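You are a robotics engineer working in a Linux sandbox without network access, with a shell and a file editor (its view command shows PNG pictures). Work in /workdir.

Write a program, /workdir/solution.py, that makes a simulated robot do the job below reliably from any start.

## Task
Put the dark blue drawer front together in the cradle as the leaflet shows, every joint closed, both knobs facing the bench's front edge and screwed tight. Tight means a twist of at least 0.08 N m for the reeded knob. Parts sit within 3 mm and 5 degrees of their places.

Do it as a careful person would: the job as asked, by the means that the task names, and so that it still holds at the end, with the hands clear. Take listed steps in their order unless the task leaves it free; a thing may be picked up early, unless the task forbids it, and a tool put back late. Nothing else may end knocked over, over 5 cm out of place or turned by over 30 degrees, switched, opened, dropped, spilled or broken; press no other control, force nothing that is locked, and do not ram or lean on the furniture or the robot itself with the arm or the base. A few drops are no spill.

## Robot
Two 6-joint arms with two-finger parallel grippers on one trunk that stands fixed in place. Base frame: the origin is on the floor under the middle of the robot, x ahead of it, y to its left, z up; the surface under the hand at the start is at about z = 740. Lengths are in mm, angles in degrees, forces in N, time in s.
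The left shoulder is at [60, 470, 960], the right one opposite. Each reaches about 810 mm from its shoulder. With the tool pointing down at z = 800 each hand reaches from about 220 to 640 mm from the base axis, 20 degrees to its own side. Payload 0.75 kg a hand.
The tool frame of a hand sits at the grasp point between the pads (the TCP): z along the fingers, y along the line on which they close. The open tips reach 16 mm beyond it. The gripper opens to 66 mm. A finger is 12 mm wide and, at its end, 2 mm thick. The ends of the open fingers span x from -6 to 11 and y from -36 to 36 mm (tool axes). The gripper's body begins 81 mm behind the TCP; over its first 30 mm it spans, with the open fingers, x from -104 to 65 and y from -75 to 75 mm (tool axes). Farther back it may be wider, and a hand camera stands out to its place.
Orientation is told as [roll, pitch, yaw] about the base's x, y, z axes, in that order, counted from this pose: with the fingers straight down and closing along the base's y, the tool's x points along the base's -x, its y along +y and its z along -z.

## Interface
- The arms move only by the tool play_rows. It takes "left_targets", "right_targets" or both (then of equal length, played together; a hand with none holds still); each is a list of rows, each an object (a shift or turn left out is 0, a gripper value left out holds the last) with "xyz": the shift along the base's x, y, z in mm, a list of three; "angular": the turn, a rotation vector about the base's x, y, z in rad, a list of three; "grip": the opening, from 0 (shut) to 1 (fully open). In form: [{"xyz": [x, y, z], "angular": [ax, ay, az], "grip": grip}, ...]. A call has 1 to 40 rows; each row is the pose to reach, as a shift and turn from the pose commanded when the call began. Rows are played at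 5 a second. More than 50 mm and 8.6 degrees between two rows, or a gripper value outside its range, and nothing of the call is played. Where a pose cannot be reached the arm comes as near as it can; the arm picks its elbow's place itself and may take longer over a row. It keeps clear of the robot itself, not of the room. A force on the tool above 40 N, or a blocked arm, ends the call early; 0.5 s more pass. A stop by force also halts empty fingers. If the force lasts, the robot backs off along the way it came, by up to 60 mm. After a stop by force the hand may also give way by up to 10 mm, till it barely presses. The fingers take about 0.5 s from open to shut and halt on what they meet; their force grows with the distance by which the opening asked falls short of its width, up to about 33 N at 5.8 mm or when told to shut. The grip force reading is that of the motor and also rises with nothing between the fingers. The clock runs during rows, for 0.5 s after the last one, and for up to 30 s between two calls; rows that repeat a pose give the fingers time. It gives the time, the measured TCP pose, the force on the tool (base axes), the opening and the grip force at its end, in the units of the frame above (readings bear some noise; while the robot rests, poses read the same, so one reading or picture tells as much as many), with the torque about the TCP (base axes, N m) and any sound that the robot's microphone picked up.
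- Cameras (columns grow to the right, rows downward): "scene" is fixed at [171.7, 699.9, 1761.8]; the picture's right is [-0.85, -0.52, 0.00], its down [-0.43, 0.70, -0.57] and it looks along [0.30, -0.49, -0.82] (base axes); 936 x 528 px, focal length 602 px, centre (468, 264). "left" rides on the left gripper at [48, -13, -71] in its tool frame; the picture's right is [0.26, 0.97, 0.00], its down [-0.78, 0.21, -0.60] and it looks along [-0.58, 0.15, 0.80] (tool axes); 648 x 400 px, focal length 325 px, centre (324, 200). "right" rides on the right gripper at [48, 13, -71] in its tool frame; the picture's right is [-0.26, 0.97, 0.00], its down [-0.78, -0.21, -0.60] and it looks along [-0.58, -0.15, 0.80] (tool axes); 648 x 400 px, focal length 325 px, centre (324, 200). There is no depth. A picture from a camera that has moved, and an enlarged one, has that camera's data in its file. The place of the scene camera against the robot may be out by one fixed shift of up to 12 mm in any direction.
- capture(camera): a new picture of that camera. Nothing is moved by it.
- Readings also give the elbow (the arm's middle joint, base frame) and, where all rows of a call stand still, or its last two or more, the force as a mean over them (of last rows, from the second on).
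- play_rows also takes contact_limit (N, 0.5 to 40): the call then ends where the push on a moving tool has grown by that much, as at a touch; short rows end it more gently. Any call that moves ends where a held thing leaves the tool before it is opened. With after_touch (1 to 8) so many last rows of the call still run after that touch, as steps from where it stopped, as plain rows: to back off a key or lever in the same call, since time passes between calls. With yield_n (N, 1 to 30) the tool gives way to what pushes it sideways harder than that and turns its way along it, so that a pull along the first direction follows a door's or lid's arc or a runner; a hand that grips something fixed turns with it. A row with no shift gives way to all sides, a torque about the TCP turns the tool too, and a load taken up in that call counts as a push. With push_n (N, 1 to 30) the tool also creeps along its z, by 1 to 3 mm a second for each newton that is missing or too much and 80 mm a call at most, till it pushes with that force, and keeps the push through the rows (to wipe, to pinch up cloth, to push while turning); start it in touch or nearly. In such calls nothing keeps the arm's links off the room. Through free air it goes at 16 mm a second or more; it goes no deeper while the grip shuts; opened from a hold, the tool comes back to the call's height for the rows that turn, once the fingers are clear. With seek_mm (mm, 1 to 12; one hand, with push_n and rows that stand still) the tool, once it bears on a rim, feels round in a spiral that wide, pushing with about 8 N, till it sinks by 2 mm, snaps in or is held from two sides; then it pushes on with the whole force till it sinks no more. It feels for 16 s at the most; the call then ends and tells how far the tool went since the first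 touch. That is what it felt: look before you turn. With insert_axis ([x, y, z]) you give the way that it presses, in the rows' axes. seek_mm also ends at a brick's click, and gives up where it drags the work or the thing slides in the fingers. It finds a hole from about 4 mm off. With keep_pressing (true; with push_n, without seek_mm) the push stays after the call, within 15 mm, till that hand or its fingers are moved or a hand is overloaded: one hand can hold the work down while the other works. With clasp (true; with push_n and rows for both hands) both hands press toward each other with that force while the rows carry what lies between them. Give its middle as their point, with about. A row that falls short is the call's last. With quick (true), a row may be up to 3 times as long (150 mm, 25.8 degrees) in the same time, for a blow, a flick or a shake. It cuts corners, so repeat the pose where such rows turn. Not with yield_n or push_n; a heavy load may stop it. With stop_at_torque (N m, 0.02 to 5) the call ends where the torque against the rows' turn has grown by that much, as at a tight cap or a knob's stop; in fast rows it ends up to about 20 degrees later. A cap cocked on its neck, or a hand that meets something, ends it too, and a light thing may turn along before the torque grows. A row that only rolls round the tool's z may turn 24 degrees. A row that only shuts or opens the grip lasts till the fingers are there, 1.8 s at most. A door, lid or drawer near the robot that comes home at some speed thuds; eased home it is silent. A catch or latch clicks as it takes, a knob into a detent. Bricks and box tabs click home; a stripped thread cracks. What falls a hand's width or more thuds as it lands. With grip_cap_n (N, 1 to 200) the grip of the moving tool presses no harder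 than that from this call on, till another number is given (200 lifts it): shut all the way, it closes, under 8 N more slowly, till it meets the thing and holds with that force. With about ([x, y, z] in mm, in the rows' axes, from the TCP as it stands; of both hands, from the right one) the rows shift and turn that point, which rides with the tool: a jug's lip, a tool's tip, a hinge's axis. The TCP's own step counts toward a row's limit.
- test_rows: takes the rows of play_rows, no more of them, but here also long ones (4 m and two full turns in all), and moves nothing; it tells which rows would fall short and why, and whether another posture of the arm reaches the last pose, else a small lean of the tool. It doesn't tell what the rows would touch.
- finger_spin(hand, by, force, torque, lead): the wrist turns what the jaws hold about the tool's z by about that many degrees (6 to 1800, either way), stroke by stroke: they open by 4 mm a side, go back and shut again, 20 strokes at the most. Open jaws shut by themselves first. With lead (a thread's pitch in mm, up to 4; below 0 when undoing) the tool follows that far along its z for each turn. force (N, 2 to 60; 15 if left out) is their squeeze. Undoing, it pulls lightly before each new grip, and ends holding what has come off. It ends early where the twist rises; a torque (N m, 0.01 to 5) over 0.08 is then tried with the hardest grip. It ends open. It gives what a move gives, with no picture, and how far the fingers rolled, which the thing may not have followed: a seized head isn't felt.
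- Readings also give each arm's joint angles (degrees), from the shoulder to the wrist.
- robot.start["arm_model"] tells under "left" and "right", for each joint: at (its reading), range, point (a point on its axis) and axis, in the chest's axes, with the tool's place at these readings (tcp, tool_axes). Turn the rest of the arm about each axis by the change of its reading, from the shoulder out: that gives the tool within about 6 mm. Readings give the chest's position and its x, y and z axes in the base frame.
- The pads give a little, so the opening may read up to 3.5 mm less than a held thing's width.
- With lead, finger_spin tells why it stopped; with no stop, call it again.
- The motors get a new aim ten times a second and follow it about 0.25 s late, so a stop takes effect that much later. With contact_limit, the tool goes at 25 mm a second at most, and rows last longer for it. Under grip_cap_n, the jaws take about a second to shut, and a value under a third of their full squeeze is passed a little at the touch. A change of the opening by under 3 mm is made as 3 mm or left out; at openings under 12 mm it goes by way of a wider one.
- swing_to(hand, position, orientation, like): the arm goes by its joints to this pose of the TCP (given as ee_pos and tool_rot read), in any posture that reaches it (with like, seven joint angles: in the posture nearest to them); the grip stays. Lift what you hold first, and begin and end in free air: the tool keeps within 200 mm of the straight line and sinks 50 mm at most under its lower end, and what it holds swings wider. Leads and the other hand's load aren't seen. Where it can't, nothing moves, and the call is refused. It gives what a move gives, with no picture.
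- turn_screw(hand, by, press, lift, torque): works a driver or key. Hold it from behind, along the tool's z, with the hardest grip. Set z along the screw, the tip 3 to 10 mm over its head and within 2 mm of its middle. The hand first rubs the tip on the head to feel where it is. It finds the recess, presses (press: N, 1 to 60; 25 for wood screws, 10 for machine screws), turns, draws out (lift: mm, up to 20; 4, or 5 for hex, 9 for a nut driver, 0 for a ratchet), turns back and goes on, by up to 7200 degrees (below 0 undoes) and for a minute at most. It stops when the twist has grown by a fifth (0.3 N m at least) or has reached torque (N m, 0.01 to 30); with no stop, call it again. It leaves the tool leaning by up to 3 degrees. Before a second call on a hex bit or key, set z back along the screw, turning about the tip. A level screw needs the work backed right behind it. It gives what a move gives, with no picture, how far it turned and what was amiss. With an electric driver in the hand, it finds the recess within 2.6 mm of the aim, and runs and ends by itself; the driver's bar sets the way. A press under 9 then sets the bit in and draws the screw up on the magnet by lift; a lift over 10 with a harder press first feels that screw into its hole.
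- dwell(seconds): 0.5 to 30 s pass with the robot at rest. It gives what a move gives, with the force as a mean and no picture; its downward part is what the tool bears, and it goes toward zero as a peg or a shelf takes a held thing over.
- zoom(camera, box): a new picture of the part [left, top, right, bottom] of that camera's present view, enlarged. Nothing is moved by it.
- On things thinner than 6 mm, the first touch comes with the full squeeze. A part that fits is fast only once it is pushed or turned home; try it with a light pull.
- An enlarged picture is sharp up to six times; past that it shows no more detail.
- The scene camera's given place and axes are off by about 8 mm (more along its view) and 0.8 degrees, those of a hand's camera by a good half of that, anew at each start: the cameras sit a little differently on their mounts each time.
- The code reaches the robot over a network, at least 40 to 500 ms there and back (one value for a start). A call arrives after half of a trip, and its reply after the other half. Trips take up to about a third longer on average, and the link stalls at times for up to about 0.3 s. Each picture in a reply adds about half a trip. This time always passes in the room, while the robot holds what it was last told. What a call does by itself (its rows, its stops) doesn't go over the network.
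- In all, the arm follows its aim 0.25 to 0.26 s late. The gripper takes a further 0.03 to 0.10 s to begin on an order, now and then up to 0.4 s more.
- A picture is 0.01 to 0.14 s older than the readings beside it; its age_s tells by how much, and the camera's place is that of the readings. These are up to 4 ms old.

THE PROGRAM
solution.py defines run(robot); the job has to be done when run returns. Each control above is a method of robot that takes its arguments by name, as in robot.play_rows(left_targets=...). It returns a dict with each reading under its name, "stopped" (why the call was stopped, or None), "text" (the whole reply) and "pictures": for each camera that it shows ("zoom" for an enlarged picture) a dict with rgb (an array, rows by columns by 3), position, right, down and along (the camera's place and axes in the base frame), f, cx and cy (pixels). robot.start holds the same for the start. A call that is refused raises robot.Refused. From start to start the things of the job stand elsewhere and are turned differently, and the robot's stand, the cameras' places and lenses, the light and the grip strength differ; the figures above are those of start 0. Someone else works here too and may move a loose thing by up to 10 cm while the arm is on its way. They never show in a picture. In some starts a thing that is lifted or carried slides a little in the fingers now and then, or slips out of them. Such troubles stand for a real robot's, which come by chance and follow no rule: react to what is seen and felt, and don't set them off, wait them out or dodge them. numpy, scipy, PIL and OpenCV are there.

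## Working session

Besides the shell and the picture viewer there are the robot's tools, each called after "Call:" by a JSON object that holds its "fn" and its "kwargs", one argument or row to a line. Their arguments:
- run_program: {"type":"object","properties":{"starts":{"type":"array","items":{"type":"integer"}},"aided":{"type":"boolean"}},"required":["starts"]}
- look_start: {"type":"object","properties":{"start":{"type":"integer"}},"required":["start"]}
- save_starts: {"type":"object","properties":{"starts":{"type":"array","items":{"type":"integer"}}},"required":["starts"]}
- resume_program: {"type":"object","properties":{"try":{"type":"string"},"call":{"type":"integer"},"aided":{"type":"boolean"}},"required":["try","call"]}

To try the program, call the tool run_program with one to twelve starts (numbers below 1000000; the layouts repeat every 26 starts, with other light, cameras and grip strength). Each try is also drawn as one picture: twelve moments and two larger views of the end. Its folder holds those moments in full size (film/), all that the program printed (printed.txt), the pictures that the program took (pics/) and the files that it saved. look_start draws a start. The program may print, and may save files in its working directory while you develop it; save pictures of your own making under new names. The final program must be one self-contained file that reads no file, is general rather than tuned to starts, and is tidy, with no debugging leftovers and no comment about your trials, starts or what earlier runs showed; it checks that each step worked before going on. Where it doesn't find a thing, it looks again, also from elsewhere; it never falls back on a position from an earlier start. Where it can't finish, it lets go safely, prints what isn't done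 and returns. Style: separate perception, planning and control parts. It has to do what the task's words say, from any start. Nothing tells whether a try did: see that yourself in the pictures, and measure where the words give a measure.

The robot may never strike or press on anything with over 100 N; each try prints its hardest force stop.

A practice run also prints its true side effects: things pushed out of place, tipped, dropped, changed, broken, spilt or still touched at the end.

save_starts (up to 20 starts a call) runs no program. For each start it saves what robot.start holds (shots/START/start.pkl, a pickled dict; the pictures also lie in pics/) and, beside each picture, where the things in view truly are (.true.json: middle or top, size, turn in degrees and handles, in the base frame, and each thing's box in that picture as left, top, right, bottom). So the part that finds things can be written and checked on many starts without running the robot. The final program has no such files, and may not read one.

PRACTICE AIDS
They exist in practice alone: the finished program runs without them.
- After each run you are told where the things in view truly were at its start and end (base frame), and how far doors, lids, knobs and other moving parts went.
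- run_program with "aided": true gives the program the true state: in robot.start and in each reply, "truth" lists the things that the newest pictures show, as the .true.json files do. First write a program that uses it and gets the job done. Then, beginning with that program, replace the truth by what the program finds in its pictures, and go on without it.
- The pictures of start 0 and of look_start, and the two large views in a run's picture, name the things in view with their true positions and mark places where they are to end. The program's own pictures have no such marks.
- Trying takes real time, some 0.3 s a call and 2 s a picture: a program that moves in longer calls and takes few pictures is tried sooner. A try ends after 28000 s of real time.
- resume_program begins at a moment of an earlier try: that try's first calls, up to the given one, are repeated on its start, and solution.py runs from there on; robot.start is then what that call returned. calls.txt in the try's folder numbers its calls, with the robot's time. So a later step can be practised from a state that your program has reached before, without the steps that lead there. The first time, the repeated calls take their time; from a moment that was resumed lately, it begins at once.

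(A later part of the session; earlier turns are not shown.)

```bash
cd /workdir; cat exp/off.py; echo ------; cat exp/l12.py; echo ------; cat exp/l13.py; echo ------; cat exp/l11.py; echo -----; cat exp/l9.py
```

```text
import os,sys,pickle,json,time,glob
for f in sorted(glob.glob('/workdir/'+os.environ.get('DEV','dev')+'/[a-y]_*.py')): exec(compile(open(f).read(),f,'exec'))
np.set_printoptions(precision=2,suppress=True,linewidth=190)
def overlay_k(rgb,E,shift=None,k=1,gam=0.7):
    im=cv2.resize((255*(rgb/255.)**gam).astype(np.uint8),None,fx=k,fy=k,interpolation=cv2.INTER_CUBIC)
    for e in E:
        sh=np.zeros_like(e.pixels) if shift is None else shift
        if hasattr(e,'offsets'): w,t=e.misfit(sh,np.full(len(sh),1.5))
        else: t=np.ones(len(sh))
        for u,n,tt,f in zip(e.pixels+sh,e.normal,t,e.firm):
            c=((0,255,0) if f else (0,220,255)) if tt>0.2 else (255,0,0)
            a=((u+0.5)*k-0.5); tn=np.array([n[1],-n[0]])*2*k
            cv2.line(im,tuple((16*(a-tn)).astype(int).tolist()),tuple((16*(a+tn)).astype(int).tolist()),c,1,cv2.LINE_AA,4)
    return im
def sheet(ims,cols,path='/tmp/a.png'):
    h=max(i.shape[0] for i in ims); w=max(i.shape[1] for i in ims)
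    W=np.zeros((h*((len(ims)+cols-1)//cols),w*cols,3),np.uint8)
    for k,i in enumerate(ims): W[k//cols*h:k//cols*h+i.shape[0],k%cols*w:k%cols*w+i.shape[1]]=i
    cv2.imwrite(path,W[...,::-1])
def truth(s):
    th={}
    for f in glob.glob(f'/workdir/shots/{s%26}/pics/*.true.json'):
        for t in json.load(open(f))['things']: th[(t['name'],tuple(t['centre']))]=t
    return [t for t in th.values() if t['name']!='leaflet']
def compare(S,s):
    tr=truth(s); o=[]
    for t in S.things:
        T=S.pose(t); c=apply(T,(t.kind.probes.min(0)+t.kind.probes.max(0))/2)
        if t.family=='cradle': o.append('cradle %s %.1f'%(T[:2,3].round(1),np.degrees(np.arctan2(T[1,0],T[0,0])))); continue
        m=min(tr,key=lambda x:np.linalg.norm(x['centre']-c)); o.append('%s/%s%s'%(t.family[:2],m['name'].split()[-1][:2],(c-m['centre']).round(0).astype(int)))
    return ' '.join(o)
def readq(r): return {h:joint_angles(h,tool_reading(r,h)) for h in SIDE},{h:r[h+'_grip_width'] for h in SIDE}

def load(path):
    """scene, views, extra of a stashed look or survey"""
    S,V,X=loads(open(path,'rb').read()); S.__dict__.setdefault('fallen',set()); d=os.path.dirname(path)
    calls=[int(l.split()[0]) for l in open(d+'/calls.txt') if 'capture' in l or 'zoom' in l]
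    files=dict(zip(calls[::-1],sorted(glob.glob(d+'/pics/*.png'),key=lambda f:int(os.path.basename(f).split('_')[0]))[::-1]))
    for v in V:
        f=[files[v.picture.call]]
        rgb=cv2.imread(f[0])[...,::-1]; p=Picture(dict(v.picture.info,rgb=rgb),v.picture.balance); p.rgb=rgb; p.info=v.picture.info; p.call=v.picture.call; v.picture=p
    return S,V,X
------
import sys,re; sys.path.insert(0,'/workdir/exp')
from off import *
ims=[]
for f in sys.argv[1:]:
    S,V,W=load(f); a=draw(S,V); S.track(V,W); b=draw(S,V); ims+= [a,b]; print(f,describe(S))
sheet(ims,2)
------
import sys,re; sys.path.insert(0,'/workdir/exp')
from off import *
cases=[]
for f in sorted(glob.glob('runs/0[34][0-9]_start*/log.txt')):
    if f[5:8] not in sys.argv[1:]: continue
    for l in open(f):
        m=re.match(r'\[(\d+) \d+\]\s+look (\w+ \d+) d\S+ (.*)',l)
        if m:
            fr=[(int(a),int(b)) for a,b in re.findall(r'(\d+)/(\d+)',m[3])]
            if len(fr)>2 and max(a/max(b,1) for a,b in fr[-2:])<0.88: cases.append(f[:-7]+'look%04d.pkl'%int(m[1]))
print(len(cases))
for f in cases:
    try: S,V,W=load(f)
    except Exception as e: continue
    t=W[0]
    if not t.holder or len(V)<2: continue
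    S.track(V,[]) if False else None
    S._doubt_lean(V); rest=[x for x in S.things if x not in W]; a=S._lock_on(V,rest)
    if a.total()[0]>=0.5*a.total()[1]: a.accept()
    st=S.belief.state(); o=[]
    for size,share in ((0.4,0),(5,0),(0.4,0.5),(0.4,1.0)):
        S.belief.loosen(t.name,S._slide_doubt(t,size))
        if share: S.belief.loosen(t.holder,share*ToolFrame.ERRORS)
        b=S.fit(V,[t]); o.append((*b.total(),b.surprise())); S.belief.restore(st)
    base=max(x[0]/max(x[1],o[0][1],1) for x in o[:2]); new=[x[0]/max(x[1],o[0][1],1) for x in o[2:]]
    print(f[5:-4],t.name,' '.join('%d/%d s%d'%x for x in o),'%+.2f %+.2f'%(new[0]-base,new[1]-base),'***'*int(max(new)>base+0.08),flush=True)
------
import sys,re; sys.path.insert(0,'/workdir/exp')
from off import *
n=0;k=0
for f in sorted(glob.glob(sys.argv[1])):
    try: S,V,W=load(f)
    except Exception as e: continue
    n+=1
    S._doubt_lean(V); rest=[t for t in S.things if t not in W]
    a=S.fit(V,rest).total(); c0=np.trace(S.belief.cov)
    b=S._lock_on(V,rest)
    if np.trace(S.belief.cov)!=c0: k+=1; print(f[5:-4],W[0].name,a,b.total(),'s%.0f'%b.surprise(),flush=True)
print(n,k)
-----
import sys; sys.path.insert(0,'/workdir/exp')
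from off import *
out={}
fs=sorted(glob.glob('runs/039_start*/look*.pkl'))[::2]
for f in fs:
    try: S,V,W=load(f)
    except Exception as e: continue
    lost=S.track(V,W)
    out[f]=(bool(lost),{t.name:S.belief.relative(t.frame,V[0].camera)[0] for t in W if t in S.things},len(S.things),W[0].family if W else '')
pickle.dump(out,open(sys.argv[1],'wb'))
print(len(out))
```

```bash
cd /workdir; cat dev/j_skills.py
```

```text
# ======================================================================================
# Control: taking, passing on and fitting parts
# ======================================================================================


class Fitter(Hands):
    """The skills of the job. Each checks its outcome and raises a Setback if that is wrong."""

    PADS = np.array([(0, 0, 12), (0, 0, -12), (0, 12, 0)], float)
    KNOB_CLEAR, LIGHT_GRIP, FIRM_GRIP = 39.0, 8, 14
    STEADYING_PUSH, LEANING_PUSH = 12.0, 1.0
    SNUG_TWIST, LASTING_TWIST, TIGHT_TWIST = 0.1, 0.17, 0.27

    def find(self, cameras, thing, focus=None):
        """Measures where a thing is, from the cameras named; those but the first are enlarged to the focus."""
        self.expect([self.view(camera, focus if k else None) for k, camera in enumerate(cameras)], thing)

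    def grasp_of(self, thing):
        return thing.grasp.measured(self.scene.belief.values[thing.name])

    def close_on(self, hand, thing, grasp, cameras):
        """From the end of the grasp's way in: goes in by sight and shuts the fingers."""
        scene = self.scene
        self.find(cameras, thing)
        seen = scene.pose(thing)
        self.glide(hand, grasp.approach(seen)[1])
        self.find(cameras, thing)
        tool = grasp.approach(scene.pose(thing))[0]
        if gap(tool, seen @ grasp.tool)[0] > 9:
            self.glide(hand, grasp.approach(seen)[2])
            raise Lost(thing)
        try:
            self.glide(hand, tool, stride=7)
            self.settle(hand, tool, self.PADS, 1.3, tries=3)
            self.grip(hand, 0)
            if gap(scene.tool(hand), tool)[0] > 7:
                raise Setback(f"the hand doesn't get to the {thing.family}")
            if not grasp.width - 4.2 < scene.opening[hand] < grasp.width + 2.5:
                grasp.discredit()
                raise Lost(thing)
        except Setback:
            self.open_and_leave(hand, grasp, scene.pose(thing))
            raise

    def open_and_leave(self, hand, grasp, T):
        self.grip(hand, grasp.opening)
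        tools = grasp.approach(T)
        start = self.scene.tool(hand)
        self.glide(hand, *(shifted(start, tool[:3, 3] - tools[0][:3, 3]) for tool in tools[1:]), stride=8)

    def pick(self, thing, option):
        hand, grasp = option.arm.hand, option.grasp
        self.travel(option.arm, grasp.opening)
        self.close_on(hand, thing, grasp, [hand])
        self.scene.hold(hand, thing, grasp.squared or grasp)
        self.sync()
        self.glide(hand, shifted(self.scene.tool(hand), 45 * EZ), stride=9)
        self.find([hand], thing)

    def pass_on(self, thing, meeting):
        """Hands a part to the other hand."""
        scene, giver, taker, grasp = self.scene, thing.holder, other(thing.holder), meeting.grasp
        self.travel(meeting.arm)
        self.find([giver], thing)
        self.travel(self.arm(taker).reaching(grasp.approach(scene.pose(thing))[2], 6 * DEG), grasp.opening)
        self.close_on(taker, thing, grasp, [taker, giver])
        given, T = self.grasp_of(thing), scene.pose(thing)
        scene.hold(taker, thing, grasp)
        self.open_and_leave(giver, given, T)
        self.find([taker, giver], thing)

    def lay_down(self, thing, option):
        scene, hand = self.scene, thing.holder
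        self.travel(self.arm(hand).reaching(shifted(option.pose @ option.grasp.tool, 45 * EZ), 6 * DEG))
        for height in (8, 0):
            with contextlib.suppress(Lost):
                self.find([hand], thing)
            tool = shifted(option.pose @ self.grasp_of(thing).tool, (height - 1) * EZ)
            self.glide(hand, tool, stride=8, free=height > 0)
        self.ease(hand)
        grasp = self.grasp_of(thing)
        scene.let_go(thing)
        self.open_and_leave(hand, grasp, scene.pose(thing))
        self.find([hand], thing)

    # Fitting a part into its slot

    def aim(self, slot, thing, lift, nudge=0.0, roll=0.0):
        """The tool's pose with the held part so far from home, shifted by the nudge and turned round the way in."""
        poses = self.scene.pose
        socket = slot.upright_socket(poses, poses(self.scene.cradle)) if slot.grooved(lift) else slot.socket(poses)
        return socket @ shifted(slot.raised(lift), nudge) @ pose(rot_x(roll)) @ self.grasp_of(thing).tool

    def offsets(self, slot, thing, nudge=0.0):
        """How far the part's leading points are from home, along the way in and (as vectors) aside; and its turn."""
        T, points = inverse(slot.socket(self.scene.pose)) @ self.scene.pose(thing), slot.leading_points()
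        ways = apply(T, points) - apply(slot.offset, points) - nudge
        lifts = -ways @ slot.way
        return lifts, ways + lifts[:, None] * slot.way, gap(T, slot.offset)[1]

    def joint_points(self, slot, lift):
        """Points that show the part's leading end and what it goes into."""
        base = self.scene.pose(slot.base.thing)
        return np.vstack([apply(base @ slot.raised(lift + more), slot.leading_points()) for more in (0, 10)])

    def watch(self, hand, slot, grasp, anew=False):
        """Puts the free hand's camera where it sees the joint, or sees it from a new side; returns the cameras to use.

        Of a rail, the near end counts most: only an end tells where the rail is along its length.
        """
        arm, base, points = self.arm(hand), self.scene.pose(slot.base.thing), self.joint_points(slot, slot.depth + 6)
        tools = [base @ slot.raised(lift) @ grasp.tool for lift in (0, slot.depth / 2, slot.depth)]
        tools += grasp.approach(base @ slot.offset)[1:]
        tools += [base @ slot.offset @ pose(rot_x(roll)) @ grasp.tool for roll in slot.rolls]
        avoid = [there for tool in tools if (there := arm.reaching(tool, np.pi))]
        if slot.kind is RAIL:
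            nearness = SIDE[hand] * points[:, 1]
            points = np.vstack([points] + 5 * [points[nearness > nearness.max() - 8]])
        if anew:
            across = 1.6 * unit(points.mean(0) - self.scene.belief.pose(self.scene.camera(other(hand)))[:3, 3])
        elif len(slot.guides) == 3:
            across = EX
        else:
            across = unit(points.mean(0) - (tools[2] @ self.scene.belief.values[hand + " camera"])[:3, 3])
        goal = self.viewpoint(other(hand), points, avoid, across=across)
        if not goal:
            self.park(other(hand))
            return [hand, "scene"]
        self.travel(goal, FULL_OPENING)
        return [hand, other(hand)]

    def look_at_joint(self, slot, thing, entry, cameras):
        self.scene.sway(touched=self.offsets(slot, thing)[0].min() < slot.depth + 1)
        self.find(cameras, thing, self.joint_points(slot, entry))

    def line_up(self, slot, thing, entry, nudge, cameras):
        """Brings the part's leading end, by sight, just short of an entry. What a groove guides is left to it."""
        guided = slot.grooved(entry + 3.5)
        loose_ways = [slot.way] + guided * [EX]
        for attempt in range(6):
            points = apply(self.scene.belief.values[thing.name], slot.leading_points())
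            self.settle(thing.holder, self.aim(slot, thing, entry + 3.5, nudge), points, 0.7, loose_ways)
            self.look_at_joint(slot, thing, entry, cameras)
            lifts, aside, angle = self.offsets(slot, thing, nudge)
            miss = np.abs(aside[:, 1]) if guided else np.linalg.norm(aside, axis=1)
            square = angle < (1.5 + 2 * guided + 0.3 * attempt) * DEG
            if square and miss.max() < 0.9 + 0.2 * attempt and lifts.max() < entry + 7:
                return

    def push(self, slot, thing, lift, nudge, force):
        """Moves the part on to so far from home, and presses there with a force."""
        way = self.scene.pose(slot.base.thing)[:3, :3] @ slot.way
        self.press(thing.holder, self.aim(slot, thing, lift, nudge), force * way)
        return self.offsets(slot, thing)[0]

    def step_in(self, slot, thing, entry, nudge):
        """Takes the part gently a little past an entry, and more firmly if it seems to be only just in."""
        lift = self.push(slot, thing, entry - 4.5, nudge, 0).max()
        if lift > entry - 2.5:
            lift = self.push(slot, thing, entry - 4.5, nudge, 3).max()
        if entry - 2.5 < lift < entry - 0.5:
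            self.push(slot, thing, entry - 6, nudge, 6)

    def push_home(self, slot, thing, force):
        """Pushes the part to its stop, harder where it sticks, and presses it there with a force."""
        lift, extra = self.offsets(slot, thing)[0].mean(), 0
        while extra < 15:
            target = max(lift - 16, slot.stop)
            before, lift = lift, self.push(slot, thing, target, 0, extra + force * (target == 0)).mean()
            if lift < slot.stop + 2:
                break
            extra += 5 * (before - lift < 2)

    def draw_back(self, slot, thing, lift):
        """Draws a held part straight back till it is so far from home."""
        way = self.scene.pose(slot.base.thing)[:3, :3] @ slot.way * (self.offsets(slot, thing)[0].min() - lift)
        self.glide(thing.holder, shifted(self.scene.tool(thing.holder), way), stride=8)

    def look_round(self, slot, thing, entry, cameras):
        """Puts less trust in what is known, and looks at a joint from where the cameras are and from a new side."""
        self.scene.relax(0.3)
        self.find(cameras, thing, self.joint_points(slot, entry))
        cameras[:] = self.watch(thing.holder, slot, self.grasp_of(thing), anew=True)
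        self.find(cameras, thing, self.joint_points(slot, entry))

    def enter(self, slot, thing, cameras):
        """Takes a held part as far into its slot as it goes without being turned, and looks after each step."""
        tries, pushes, entry = dict.fromkeys(slot.entries, 0), 0, slot.depth
        while True:
            self.look_at_joint(slot, thing, entry, cameras)
            lift = self.offsets(slot, thing)[0].max()
            entry = max((entry for entry in slot.entries if lift > entry - 1.8), default=0)
            thing.identified |= entry < slot.depth
            if pushes and lift < slot.stop + 2 + 0.6 * pushes:
                return
            if pushes == 3 or entry and tries[entry] == len(slot.nudges(entry)):
                raise Setback(f"the {slot.title} won't go in")
            if entry:
                if tries[entry] == 2:
                    self.look_round(slot, thing, entry, cameras)
                nudge = slot.nudges(entry)[tries[entry]]
                tries[entry] += 1
                self.line_up(slot, thing, entry, nudge, cameras)
                self.step_in(slot, thing, entry, nudge)
            else:
                pushes += 1
                self.push_home(slot, thing, 5 * pushes)

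    def stand_up(self, slot, thing, cameras):
        """Brings a rail that is home and still held, and the front with it, to where it belongs in the cradle."""
        scene, hand = self.scene, thing.holder
        self.ease(hand)
        for attempt in range(3):
            home = slot.nominal(scene.pose(scene.cradle))
            if abs(apply(inverse(home), scene.pose(thing)[:3, 3])[0]) < 1 + 0.4 * attempt:
                break
            self.settle(hand, home @ self.grasp_of(thing).tool, self.PADS, 0.6, [EZ])
            scene.sway()
            self.find(cameras, thing)

    def fit(self, slot, thing, cameras):
        """Brings a part that is held before or in its slot home, and lets go of it.

        If that fails it is drawn back, but for a knob that is well on its stud and may have caught the thread.
        """
        scene, hand = self.scene, thing.holder
        try:
            self.enter(slot, thing, cameras)
            if slot.kind is KNOB:
                tools = [self.aim(slot, thing, slot.stop, roll=roll) for roll in slot.rolls]
                self.glide(hand, *tools, stride=25, free=False)
            elif slot.kind is RAIL:
                self.stand_up(slot, thing, cameras)
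        except Setback:
            inside = self.offsets(slot, thing)[0].mean() < min(slot.entries) - 4
            if self.grips(hand) and not (inside and slot.kind is KNOB):
                self.draw_back(slot, thing, slot.depth + 14)
                raise
            if not inside:
                raise
        grasp, T, base = self.grasp_of(thing), scene.pose(thing), slot.base.thing
        scene.seat(thing, base, inverse(scene.pose(base)) @ slot.socket(scene.pose) @ slot.raised(slot.stop))
        slot.thing = thing
        self.ease(hand)
        self.open_and_leave(hand, grasp, T)
        scene.sway(touched=False)
        self.find(cameras, thing)
        if slot.kind is not KNOB:
            self.check_home(slot)

    def check_home(self, slot):
        lifts, aside, angle = self.offsets(slot, slot.thing)
        if lifts.mean() > 2.5 or lifts.max() > 4 or np.linalg.norm(aside, axis=1).max() > 8 or angle > 6 * DEG:
            raise Setback(f"the {slot.title} isn't home")
        roll, rise = (0.03, 0.05) if slot.base.kind is CRADLE else (0.3, 0.5)
        play = spread((roll, 1.5, 0.7), (2.5, 0.6, rise))
        self.scene.belief.loosen(slot.thing.name, spread((0.1, 0, 0), (0, 0, 0.5)))
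        self.scene.belief.observe(slot.thing.frame, slot.base.thing.frame, slot.offset, play)
        slot.fast = True

    def insert(self, slot, thing, put):
        """Takes a held part to its slot and puts it in."""
        hand = thing.holder
        self.scene.turn(thing, inverse(put.turn))
        self.travel(put.arm)
        self.find([hand], thing)
        self.glide(hand, self.aim(slot, thing, slot.depth + 12))
        self.fit(slot, thing, self.watch(hand, slot, self.grasp_of(thing)))

    def reseat(self, slot):
        """Takes hold of a part that doesn't sit right in its slot, and brings it home."""
        thing = slot.thing
        option = Planner(self.space(), thing, slot).regrasp()
        if not option:
            raise Setback(f"the {slot.title} is out of reach")
        hand = option.arm.hand
        self.travel(option.arm, option.grasp.opening)
        cameras = self.watch(hand, slot, option.grasp)
        self.close_on(hand, thing, option.grasp, cameras)
        self.scene.hold(hand, thing, option.grasp)
        slot.thing = None
        self.sync()
        self.fit(slot, thing, cameras)

    # Screwing a knob tight

    def centre_on(self, hand, slot):
        """Measures a knob on its stud and puts the open fingers round it; returns how far it is from home."""
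        scene, knob = self.scene, slot.thing
        self.grip(hand, self.KNOB_CLEAR)
        scene.sway()
        scene.belief.loosen(knob.name, spread((0, 0.7, 0.7), (1, 0.3, 0.3)))
        self.find([hand], knob)
        axes = axes_from(scene.pose(slot.base.thing)[:3, 0], scene.tool(hand)[:3, 1])
        self.settle(hand, pose(axes, apply(scene.pose(knob), -KNOB_GRIP * EX)), self.PADS, 0.9)
        return self.offsets(slot, knob)[0].mean()

    def twist(self, hand, moves, squeeze):
        """Rolls and grips as told, and returns the twist at the end. After a stop, the front is held down anew."""
        stopped = self.arms.twist(hand, moves, squeeze)
        torque = self.arms.torque(hand)
        self.sync()
        if stopped and self.steadying:
            self.press(self.steadying, self.scene.tool(self.steadying), -self.STEADYING_PUSH * EZ)
        return torque

    def run_down(self, hand, start, end, strokes):
        """Turns a knob by light strokes while the hand stays centred; returns their number, and if it got stiff."""
        centre = self.scene.tool(hand)[:3, 3]
        for count in range(1, strokes + 1):
            torque = self.twist(hand, [(self.KNOB_CLEAR, start), (0, end)], self.LIGHT_GRIP)
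            stiff = torque > self.SNUG_TWIST or self.scene.opening[hand] < 20
            if stiff or np.linalg.norm(self.scene.tool(hand)[:3, 3] - centre) > 2.5:
                break
        return count, stiff

    def feel_home(self, hand, start, end):
        """Turns a knob by one stroke in short pieces; True as soon as it gets stiff."""
        self.twist(hand, [(self.KNOB_CLEAR, start), (0, start)], self.FIRM_GRIP)
        for angle in np.linspace(start, end, int(abs(end - start) / (22 * DEG)) + 2)[1:]:
            before = self.scene.tool(hand)[:3, 3]
            torque = self.twist(hand, [(0, angle)], self.FIRM_GRIP)
            jump = np.linalg.norm(self.scene.tool(hand)[:3, 3] - before)
            if torque > self.SNUG_TWIST + 0.02 or jump > 1.8 or self.scene.opening[hand] < KNOB_WIDTH - 4:
                return True
        return False

    def pull_tight(self, hand, start):
        """Turns a knob on by small steps with the hardest grip; True once it bears a twist that shows it tight."""
        torques = []
        self.twist(hand, [(self.KNOB_CLEAR, start)], HARDEST_GRIP)
        for angle in np.arange(1, 10) * 1.1 * DEG:
            torques.append(self.twist(hand, [(0, start + SIDE[hand] * angle)], HARDEST_GRIP))
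            if self.scene.opening[hand] < KNOB_WIDTH - 6 or len(torques) > 3 and max(torques[-2:]) < self.SNUG_TWIST:
                return False
            if len(torques) > 1 and torques[-2] > self.SNUG_TWIST and torques[-1] > self.TIGHT_TWIST:
                return True
        return np.mean(torques[-5:]) > self.LASTING_TWIST

    def screw(self, hand, slot):
        """Screws the knob at hand down its stud and tight. The longer it is stiff, the less its look counts."""
        strokes, stiffness, lift = 0, 0, self.centre_on(hand, slot)
        start, end = self.space().stroke(self.arm(hand))
        lead = PITCH * max(abs(end - start) / (2 * np.pi), 0.1)
        while strokes * lead < 3 * THREAD:
            if lift < (1.5 + stiffness if stiffness else 0.7) and self.pull_tight(hand, start):
                slot.fast = True
                return
            if lift > THREAD - 0.3:
                self.grip(hand, 0)
                self.glide(hand, self.scene.tool(hand) @ pose(None, min(lift - THREAD + 2, 3) * EZ), free=False)
            free = min(int((lift - 1.5) / lead), 5)
            count, stiff = self.run_down(hand, start, end, free) if free > 0 else (1, self.feel_home(hand, start, end))
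            strokes, stiffness, lift = strokes + count, stiff * (stiffness + 1), self.centre_on(hand, slot)
        raise Setback(f"the {slot.title} doesn't get tight")

    def steady(self, option, rail, cameras):
        """Takes hold of the top rail, stands the front upright and holds it down."""
        scene, hand = self.scene, option.arm.hand
        self.travel(option.arm, option.grasp.opening)
        scene.sway()
        self.close_on(hand, rail.thing, option.grasp, cameras)
        self.steadying, self.settled = hand, False
        target = tool = rail.nominal(scene.pose(scene.cradle)) @ option.grasp.tool
        self.settle(hand, tool, self.PADS, 0.8, [EZ])
        for _ in range(3):
            self.press(hand, target, -self.STEADYING_PUSH * EZ)
            miss = (scene.tool(hand) - tool)[:3, 3] * (1, 1, 0)
            if np.linalg.norm(miss) < 1.2:
                break
            target = shifted(target, -miss)
        scene.sway()

    def release(self, option, rail):
        """Takes the steadying hand off the top rail, and leaves the front upright.

        One finger leans the front back, so that its foot slides up to the front cheeks, and lets it down gently.
        """
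        hand, grasp, home = option.arm.hand, option.grasp, rail.nominal(self.scene.pose(self.scene.cradle))
        self.steadying = None
        try:
            self.ease(hand)
            self.grip(hand, grasp.opening)
            self.press(hand, shifted(home @ grasp.tool, LEAN_BACK * EX), self.LEANING_PUSH * EX, stride=3)
            self.glide(hand, home @ grasp.tool, stride=2)
            self.settled = True
        finally:
            self.grip(hand, grasp.opening)
            self.glide(hand, *grasp.approach(home)[1:], stride=8)
        self.scene.sway()

    def straighten(self, rail):
        """Stands the front upright by the middle of its top rail."""
        cradle = self.scene.pose(self.scene.cradle)
        holder = cheapest(rail_hold(self.space(), rail, cradle, hand, self.room.middle) for hand in SIDE)
        if not holder:
            raise Setback(f"the {rail.title} is out of reach")
        try:
            self.steady(holder, rail, [holder.arm.hand, other(holder.arm.hand)])
        finally:
            if self.steadying:
                self.release(holder, rail)

    def tighten(self, slot, rail):
        """Screws a knob tight that sits on its stud, while the other hand steadies the front if it can."""
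        scene, knob = self.scene, slot.thing
        turner, holder = screwing(self.space(), slot, rail, scene.pose(scene.cradle))
        if not turner:
            raise Setback(f"the {slot.title} is out of reach")
        hand = turner.arm.hand
        self.travel(turner.arm, self.KNOB_CLEAR)
        try:
            if holder:
                self.steady(holder, rail, [other(hand), hand])
                if np.abs(self.arm(hand).q - turner.arm.q).max() > 5 * DEG:
                    self.travel(turner.arm, self.KNOB_CLEAR)
            self.find([hand], knob)
            self.glide(hand, turner.grasp.approach(scene.pose(slot.base.thing) @ slot.raised(THREAD))[1])
            try:
                self.screw(hand, slot)
            finally:
                T = scene.pose(knob)
                self.open_and_leave(hand, turner.grasp.measured(inverse(scene.tool(hand)) @ T), T)
        finally:
            if self.steadying:
                self.release(holder, rail)
```

```bash
cd /workdir; cat dev/k_job.py dev/i_hands.py
```

```text
# ======================================================================================
# Control: the job
# ======================================================================================


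class Job(Fitter):
    """Follows the leaflet's steps."""

    PIECES_OF_WORK, SETBACKS, CORRECTIONS = 70, 16, 3

    def __init__(self, robot):
        super().__init__(robot)
        self.steps = assembly()
        self.slots, self.top = [slot for step in self.steps[1:] for slot in step], self.steps[-2][0]
        self.failures = self.reseatings = self.straightenings = 0
        self.stale, self.faults, self.moved = False, [], set()

    def take_stock(self):
        """Finds every thing's place, and which way round it lies."""
        if self.stale or self.scene.missing():
            self.stale = False
            self.survey()
        self.identify()

    def strike_out(self):
        """Opens the slots again whose parts are gone from them."""
        self.steps[0][0].thing = self.scene.cradle
        for slot in self.slots:
            if slot.thing not in self.scene.things:
                slot.thing, slot.fast = None, False

    def move_aside(self, thing, slot=None):
        """Lays a held part down where it can be taken for a slot, or else where it is out of the way."""
        space, cradle = self.space(), self.scene.pose(self.scene.cradle)
        if not slot:
            space = built(space, [slot for slot in self.slots if slot.kind is not KNOB], cradle)
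        option = Planner(space, thing, slot).resting_place(thing.holder, self.grasp_of(thing), self.is_bare)
        if not option:
            raise Setback(f"there is no room to lay the {thing.family} down")
        self.moved.add(thing)
        self.lay_down(thing, option)

    def clear_away(self, things):
        """Moves the first of some loose parts that can be taken out of the way; False if none can."""
        for thing in things:
            option = Planner(self.space(), thing).best_pick()
            if option:
                self.pick(thing, option)
                self.move_aside(thing)
                return True
        return False

    def fill(self, slots):
        """Fills one of some slots, unless a part first has to be moved away that they would shut in.

        Parts that can't be taken at a second try may have been seen wrongly, and are sought anew.
        """
        scene, space, kind = self.scene, self.space(), slots[0].kind
        trapped = [thing for thing in scene.loose()
                   if thing not in self.moved and shut_in(space, thing, slots, scene.pose(scene.cradle))]
        parts = [thing for thing in trapped if thing.kind is kind][:1]
        stuck = [thing for thing in trapped if thing not in parts]
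        if self.clear_away(stuck):
            return
        parts = parts or [thing for thing in scene.loose() if thing.kind is kind]
        options = [Option(option.cost, option.arm, option.grasp, slot=slot, thing=thing)
                   for slot, thing in itertools.product(slots, parts)
                   if (option := Planner(space, thing, slot).best_pick())]
        choice = cheapest(options)
        if stuck or not choice:
            if self.clear_away(part for thing in stuck or parts for part in obstacles(space, thing)):
                return
        if not choice:
            self.room.widen()
            for thing in parts if self.failures else ():
                scene.remove(thing)
            raise Setback(f"no part for the {slots[0].title} can be taken")
        self.pick(choice.thing, choice)
        self.deliver(choice.thing, sorted(slots, key=lambda slot: slot is not choice.slot))

    def deliver(self, thing, slots):
        """Puts a held part into one of some slots, if need be by the other hand, or else lays it down."""
        slots = [slot for slot in slots if slot.kind is thing.kind and not slot.thing]
        for _ in range(2):
            planners = [Planner(self.space(), thing, slot) for slot in slots]
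            for planner in planners:
                put = planner.put(thing.holder, self.grasp_of(thing), STRETCH)
                if put:
                    return self.insert(planner.slot, thing, put)
            meetings = (planner.handover(self.arm(thing.holder), self.grasp_of(thing)) for planner in planners)
            meeting = next(filter(None, meetings), None)
            if not meeting:
                break
            self.pass_on(thing, meeting)
        self.move_aside(thing, *slots[:1])

    def next_slots(self):
        """The slots of the first step that aren't done."""
        return next(filter(None, ([slot for slot in step if not slot.fast] for step in self.steps[1:])), [])

    def inspect(self):
        """Looks at the front from both ends; returns the slots that gape, those out of place, and its lean in mm."""
        scene, slots = self.scene, [slot for slot in self.slots if slot.thing]
        cradle = scene.pose(scene.cradle)
        for hand, s in SIDE.items():
            points = apply(cradle, list(itertools.product([-12], (-60 * s, -180 * s), (35, 120, 200))))
            goal = self.viewpoint(hand, points, facing=unit((-1, -1.2 * s, 0.7)), nearest=220)
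            self.travel(goal, FULL_OPENING) if goal else self.park(hand)
        for slot in slots:
            scene.belief.loosen(slot.thing.name, spread(0.4, 0.6))
        scene.sway()
        self.expect([self.view(hand) for hand in SIDE], self.top.thing)
        cradle, gaping, astray = scene.pose(scene.cradle), [], []
        for slot in slots:
            distance, angle = gap(scene.pose(slot.thing), slot.nominal(cradle))
            if slot.kind is RAIL and self.offsets(slot, slot.thing)[0].max() > 2.2:
                gaping.append(slot)
            if distance > (3 if slot.kind is RAIL else 4) or angle > 5 * DEG:
                astray.append(slot)
        return gaping, astray, abs(apply(inverse(cradle), scene.pose(self.top.thing)[:3, 3])[0])

    def check_front(self):
        """Inspects the front, and corrects what can be corrected; it is then inspected again."""
        gaping, astray, lean = self.inspect()
        crooked = astray or lean > 2 or not self.settled
        if gaping and self.reseatings < self.CORRECTIONS:
            self.reseatings += 1
            self.top.fast = False
        elif crooked and not self.next_slots() and self.straightenings < self.CORRECTIONS:
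            self.straightenings += 1
            self.straighten(self.top)
        else:
            self.faults = gaping + astray

    def advance(self):
        """Does the next piece of work; returns whether there is none left."""
        self.scene.recentre()
        self.strike_out()
        for hand in SIDE:
            if self.scene.held(hand):
                self.deliver(self.scene.held(hand), self.next_slots() if self.failures < 3 else [])
                return False
        slots = self.next_slots()
        slack = next((slot for slot in slots if slot.thing), None)
        if self.stale or self.scene.missing() or self.scene.identify():
            self.take_stock()
        elif self.faults is None and self.top.fast:
            self.check_front()
        elif slack and slack.kind is KNOB:
            self.faults = None
            self.tighten(slack, self.top)
        elif slack:
            self.reseat(slack)
        elif slots:
            self.fill(slots)
        else:
            return True
        return False

    def recover(self, trouble):
        """Forgets what has turned out to be wrong; after two failures in a row, all is looked over again."""
        print(f"Setback: {trouble}")
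        self.failures += 1
        self.stale = self.failures > 1
        for hand in filter(self.scene.held, SIDE):
            self.grip(hand, 0)
            if not self.grips(hand):
                self.scene.remove(self.scene.held(hand))
        if isinstance(trouble, Lost) and trouble.thing in self.scene.loose():
            self.scene.remove(trouble.thing)
        self.sync()

    def attempt(self, work):
        """Does some work and returns its result, or None after a setback."""
        try:
            return work()
        except (Setback, self.robot.Refused, ValueError) as trouble:
            self.recover(trouble)
            return None

    def carry_out(self):
        setbacks = 0
        for _ in range(self.PIECES_OF_WORK):
            finished = self.attempt(self.advance)
            if finished is None:
                setbacks += 1
            else:
                self.failures = 0
            if finished or setbacks == self.SETBACKS:
                break
        for thing in filter(None, map(self.scene.held, SIDE)):
            self.attempt(lambda: self.move_aside(thing))
        for hand in 2 * list(SIDE):
            self.attempt(lambda: self.park(hand))

    def report(self):
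        undone = [slot.title for slot in self.slots if not slot.fast or slot in (self.faults or [])]
        if undone:
            return "Not done: " + ", ".join(undone)
        return "The drawer front is done." if self.faults is not None else "Not done: the last check"


def run(robot):
    job = Job(robot)
    job.carry_out()
    print(job.report())


# ======================================================================================
# Control: moving and looking
# ======================================================================================


class Setback(Exception):
    """Something didn't go as planned."""


class Lost(Setback):
    """A part isn't where it was taken to be."""

    def __init__(self, thing):
        super().__init__(f"the {thing.family} isn't where it should be")
        self.thing = thing


class Hands:
    """Moves the arms through the scene and keeps the scene up to date."""

    def __init__(self, robot):
        self.robot, self.arms, self.scene = robot, Arms(robot), Scene(robot.start)
        self.lenses = {camera: Picture(raw) for camera, raw in robot.start["pictures"].items()}
        self.leaflet, self.bare, self.steadying, self.settled = None, None, None, True
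        self.room = Room(np.mean([tool_reading(robot.start, hand)[1, 3] for hand in SIDE]))
        self.sync()

    def sync(self):
        self.scene.read(self.arms.q, self.arms.opening)
        for hand, drive in self.arms.drives.items():
            drive.load = self.scene.load(hand)

    def arm(self, hand):
        """The arm as it truly stands."""
        scene, thing = self.scene, self.scene.held(hand)
        tool, values = scene.tools[hand], scene.belief.values
        cargo = (thing.kind, values[thing.name]) if thing else ()
        return Arm(hand, tool.q + tool.slack(values, tool.torques), values[hand][10:], scene.opening[hand], *cargo)

    def space(self):
        things = {thing: self.scene.pose(thing) for thing in self.scene.things if not thing.holder}
        for thing in self.scene.loose():
            sunk = BENCH_Z - apply(things[thing], thing.kind.shape.points)[:, 2].min()
            things[thing] = shifted(things[thing], max(sunk, 0) * EZ)
        return Workspace(things, [self.arm(hand) for hand in SIDE], self.room)

    def grips(self, hand):
        """Whether the fingers' opening bears out that the hand holds something."""
        thing = self.scene.held(hand)
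        return bool(thing) and self.scene.opening[hand] > max(thing.grasp.width - 5, 1.2)

    # Moves

    def follow(self, paths, opening=None, **options):
        """Plays paths of joint readings. A stop is a setback, unless the arm only falls a little short of the end."""
        stopped = self.arms.follow(paths, dict.fromkeys(paths, opening), **options)
        self.sync()
        for hand in paths:
            if self.scene.held(hand) and not self.grips(hand):
                raise Lost(self.scene.held(hand))
        left = max(np.abs(path[-1] - self.arms.q[hand]).max() for hand, path in paths.items())
        if stopped and not (stopped == Arms.SHORT and left < 5 * DEG):
            raise Setback(f"the arm was stopped: {stopped}")

    def travel(self, goal, opening=None):
        """Takes an arm through free air to a posture, with the other one out of its way."""
        if not goal:
            raise Setback("a pose is out of reach")
        hand = goal.hand
        busy = self.scene.held(other(hand)) or self.steadying == other(hand)
        for margin in [AT_WORK + 3] if busy else [IN_TRANSIT, AT_WORK]:
            arm, space = self.arm(hand), self.space()
            arm = arm.holding(max(arm.opening, opening or 0), arm.kind, arm.hold)
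            spare = np.minimum(space.with_arms().clearance(arm.at(goal.q)), margin)
            route = (space.clearance(arm.at(goal.q)) >= spare).all() and space.route(arm, goal.q)
            if route:
                slack = arm.q - self.arms.q[hand]
                path = [q - slack for q in joint_path(arm.q, route, 38 if arm.kind else 50)]
                return self.follow({hand: path}, opening)
            if margin is IN_TRANSIT:
                self.park(other(hand))
        raise Setback(f"there is no way for the {hand} arm")

    def park(self, hand):
        arm = self.arm(hand)
        goal = arm.reaching(pose(TOOL_DOWN, (300, shoulder(hand)[1], 1030)))
        if np.abs(goal.q - arm.q).max() < 3 * DEG:
            return
        route = self.space().route(arm, goal.q)
        if not route:
            raise Setback(f"the {hand} arm can't get clear")
        self.follow({hand: [q - arm.q + self.arms.q[hand] for q in joint_path(arm.q, route, 50)]})

    def line(self, hand, tools, stride):
        """Joint readings along straight lines through some tool poses."""
        path, start = [], self.scene.tool(hand)
        for end in tools:
            distance, angle = gap(start, end)
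            count = int(max(distance, 200 * angle) / stride) + 1
            path += [self.scene.readings_for(hand, blend(start, end, k / count)) for k in range(1, count + 1)]
            start = end
        if any(q is None for q in path) or np.abs(np.diff([self.arms.q[hand]] + path, axis=0)).max() > 30 * DEG:
            raise Setback(f"the {hand} arm can't reach")
        return path

    def glide(self, hand, *tools, stride=12, **options):
        self.follow({hand: self.line(hand, tools, stride)}, **options)

    def settle(self, hand, tool, points, tolerance, ways=(), tries=5):
        """Brings some points (in tool axes) to within a tolerance of a tool pose; along `ways`, thrice that."""
        weights = np.eye(3) - sum(np.outer(way, way) for way in ways) * 2 / 3
        for attempt in range(tries):
            miss = np.linalg.norm((apply(self.scene.tool(hand), points) - apply(tool, points)) @ weights, axis=1).max()
            if miss < tolerance * (1 + 0.2 * attempt):
                return
            self.glide(hand, tool)

    def press(self, hand, tool, force, stride=6):
        """Goes toward a pose in touch with something, and presses there with a force."""
        path = self.line(hand, [tool], stride)
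        lead = self.arms.drives[hand].lead(path[-1], force, tool[:3, 3])
        self.follow({hand: path + [path[-1] + lead]}, free=False)

    def ease(self, hand):
        """Takes the push off the arm where it stands."""
        self.arms.drives[hand].q = self.arms.q[hand]
        self.follow({hand: [self.arms.q[hand]]}, free=False)

    def grip(self, hand, opening):
        """Opens or shuts the fingers. A stop by force halts them, so they are then told once more."""
        for _ in range(2):
            if not self.arms.play({hand: [self.arms.drives[hand].aim] * 2}, {hand: opening}, grip_cap_n=HARDEST_GRIP):
                break
        self.sync()

    # Looks

    def view(self, camera, focus=None, lasting=False):
        """A new view; it is enlarged to the points in focus if they are small in it."""
        if focus is not None:
            lens = self.lenses[camera]
            pixels, depth = lens.pixels(self.scene.belief.pose(self.scene.camera(camera)), focus)
            size = lens.size * max((np.ptp(pixels, axis=0) + 90 * lens.f / abs(depth.mean())) / lens.size).clip(0.2, 1)
            corner = np.clip((pixels.min(0) + pixels.max(0) - size) / 2, 0, lens.size - size)
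            if size[0] < 0.75 * lens.size[0]:
                raw = self.robot.zoom(camera=camera, box=np.r_[corner, corner + size].astype(int).tolist())
                return self.scene.view(camera, raw["pictures"]["zoom"], True, lasting)
        return self.scene.view(camera, self.robot.capture(camera=camera)["pictures"][camera], False, lasting)

    def expect(self, views, thing):
        """Takes in some views, which must show a thing about where it is taken to be."""
        before = self.scene.pose(thing)
        if self.scene.track(views, [thing]):
            raise Lost(thing)
        if gap(before, self.scene.pose(thing))[1] > (65 if thing.holder or thing.placed else 25) * DEG:
            raise Setback(f"the {thing.family} is turned otherwise than it seemed to be")

    def hidden_share(self, arm, eye, points):
        """The share of some points that a camera on this arm, in another posture, wouldn't see."""
        scene = self.scene
        tools = {**scene.tools, arm.hand: ToolFrame(arm.hand, arm.hand + " play",
                                                    arm.q - self.arm(arm.hand).q + self.arms.q[arm.hand], 0)}
        placed = [(scene.belief.pose(frame), shape) for frame, shape in scene.bodies() + scene.robot_bodies(tools)]
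        depth = first_hits(eye, points - eye, placed)[0]
        camera = arm.tool @ scene.belief.values[arm.hand + " camera"]
        lens = self.lenses[arm.hand]
        pixels, ahead = lens.pixels(camera, points)
        return np.mean((depth < 1 - 6 / np.linalg.norm(points - eye, axis=1)) | ~lens.shows(pixels, 10) | (ahead < 0))

    def viewpoint(self, hand, points, avoid=(), **wishes):
        space, mount = self.space(), self.scene.belief.values[hand + " camera"]
        return viewpoint(space.with_arms(*space.arms, *avoid), self.arm(hand), mount, points,
                         lambda arm, eye: self.hidden_share(arm, eye, points), **wishes)

    def lookout(self, hand, x, y, turn):
        """The arm over a spot of its half of the bench, or as near to that as it comes from its own side."""
        axes = rot_z(turn * SIDE[hand]) @ rot_y(12 * DEG) @ TOOL_DOWN
        tools = (pose(axes, (x, self.room.middle - SIDE[hand] * (y + more), 1030)) for more in range(0, 150, 25))
        return next(filter(None, map(self.arm(hand).reaching, tools)), None)

    def survey(self):
        """Looks over the whole bench with all three cameras, till everything is found."""
        scene, views = self.scene, []
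        for attempt, stops in enumerate((((330, 470), (330, 300), (330, 150)), ((280, 220), (400, 400)),
                                         ((420, 170), (280, 520)))):
            for x, y in stops:
                goals = {hand: goal for hand in SIDE if (goal := self.lookout(hand, x, y, 0.3 * attempt))}
                if scene.things:
                    for goal in goals.values():
                        self.travel(goal, None if scene.held(goal.hand) else FULL_OPENING)
                else:
                    self.follow({hand: joint_path(self.arms.q[hand], [goal.q], 50) for hand, goal in goals.items()})
                views += [self.view(camera, lasting=True) for camera in ["scene"] * (y != 300) + list(SIDE)]
            placed = scene.things or all([scene.place_camera(hand, views) for hand in SIDE])
            if not placed and attempt < 2:
                continue
            tied = scene.survey(views)
            if not scene.missing():
                break
            if len(tied) < len(views) / 2:
                scene.start_over()
        for view, thing in itertools.product(tied, scene.loose("rail") + scene.loose("upright")):
            if not thing.identified:
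                scene.read_grooves(view, thing)
        bench = scene.bench_map(tied)
        self.bare = bench.bare(apply(scene.pose(t), t.kind.probes) for t in scene.loose() if t.kind is not PANEL)
        scene.forget_views()
        if scene.missing():
            raise Setback("not found: " + ", ".join(scene.missing()))
        if self.leaflet is None:
            self.leaflet = bench.leaflet()
            used = np.vstack([apply(scene.pose(thing), thing.kind.probes) for thing in scene.things])
            self.room = Room(scene.pose(scene.cradle)[1, 3], self.leaflet, used)

    def is_bare(self, points):
        """Whether the bench under some points was seen to be empty."""
        cells = BenchMap.cells(points)
        return bool((cells >= 0).all() and (cells < self.bare.shape).all() and self.bare[cells[:, 0], cells[:, 1]].all()
                    and points[:, 0].min() > BENCH_FRONT + 5)

    def identify(self):
        """Looks at the narrow faces of rails and uprights till it is known which is which and where the grooves are."""
        scene, tried = self.scene, []
        while unseen := scene.identify():
            def order(face):
                return tried.count(face), (scene.pose(face[0])[:3, :3] @ scene.narrow_face(*face)[0]) @ (1, 0, -2)

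            thing, side = face = min(unseen, key=order)
            if tried.count(face) > 1:
                raise Setback(f"the groove of the {thing.family} can't be made out")
            tried.append(face)
            T, (normal, points) = scene.pose(thing), scene.narrow_face(thing, side)
            normal, points = T[:3, :3] @ normal, apply(T, points[::16, 3:12:2].reshape(-1, 3))
            hands = sorted((hand for hand in SIDE if not scene.held(hand)), key=lambda hand: SIDE[hand] * T[1, 3])
            goals = (self.viewpoint(hand, points, facing=unit(normal + 0.5 * EZ),
                                    suits=lambda way: abs(way @ T[:3, 0]) < 1.45 * way @ normal) for hand in hands)
            goal = next(filter(None, goals), None)
            if goal:
                self.travel(goal, FULL_OPENING)
                view = self.view(goal.hand)
                self.expect([view], thing)
                for part in scene.loose("rail") + scene.loose("upright"):
                    if not part.identified:
                        scene.read_grooves(view, part)
```

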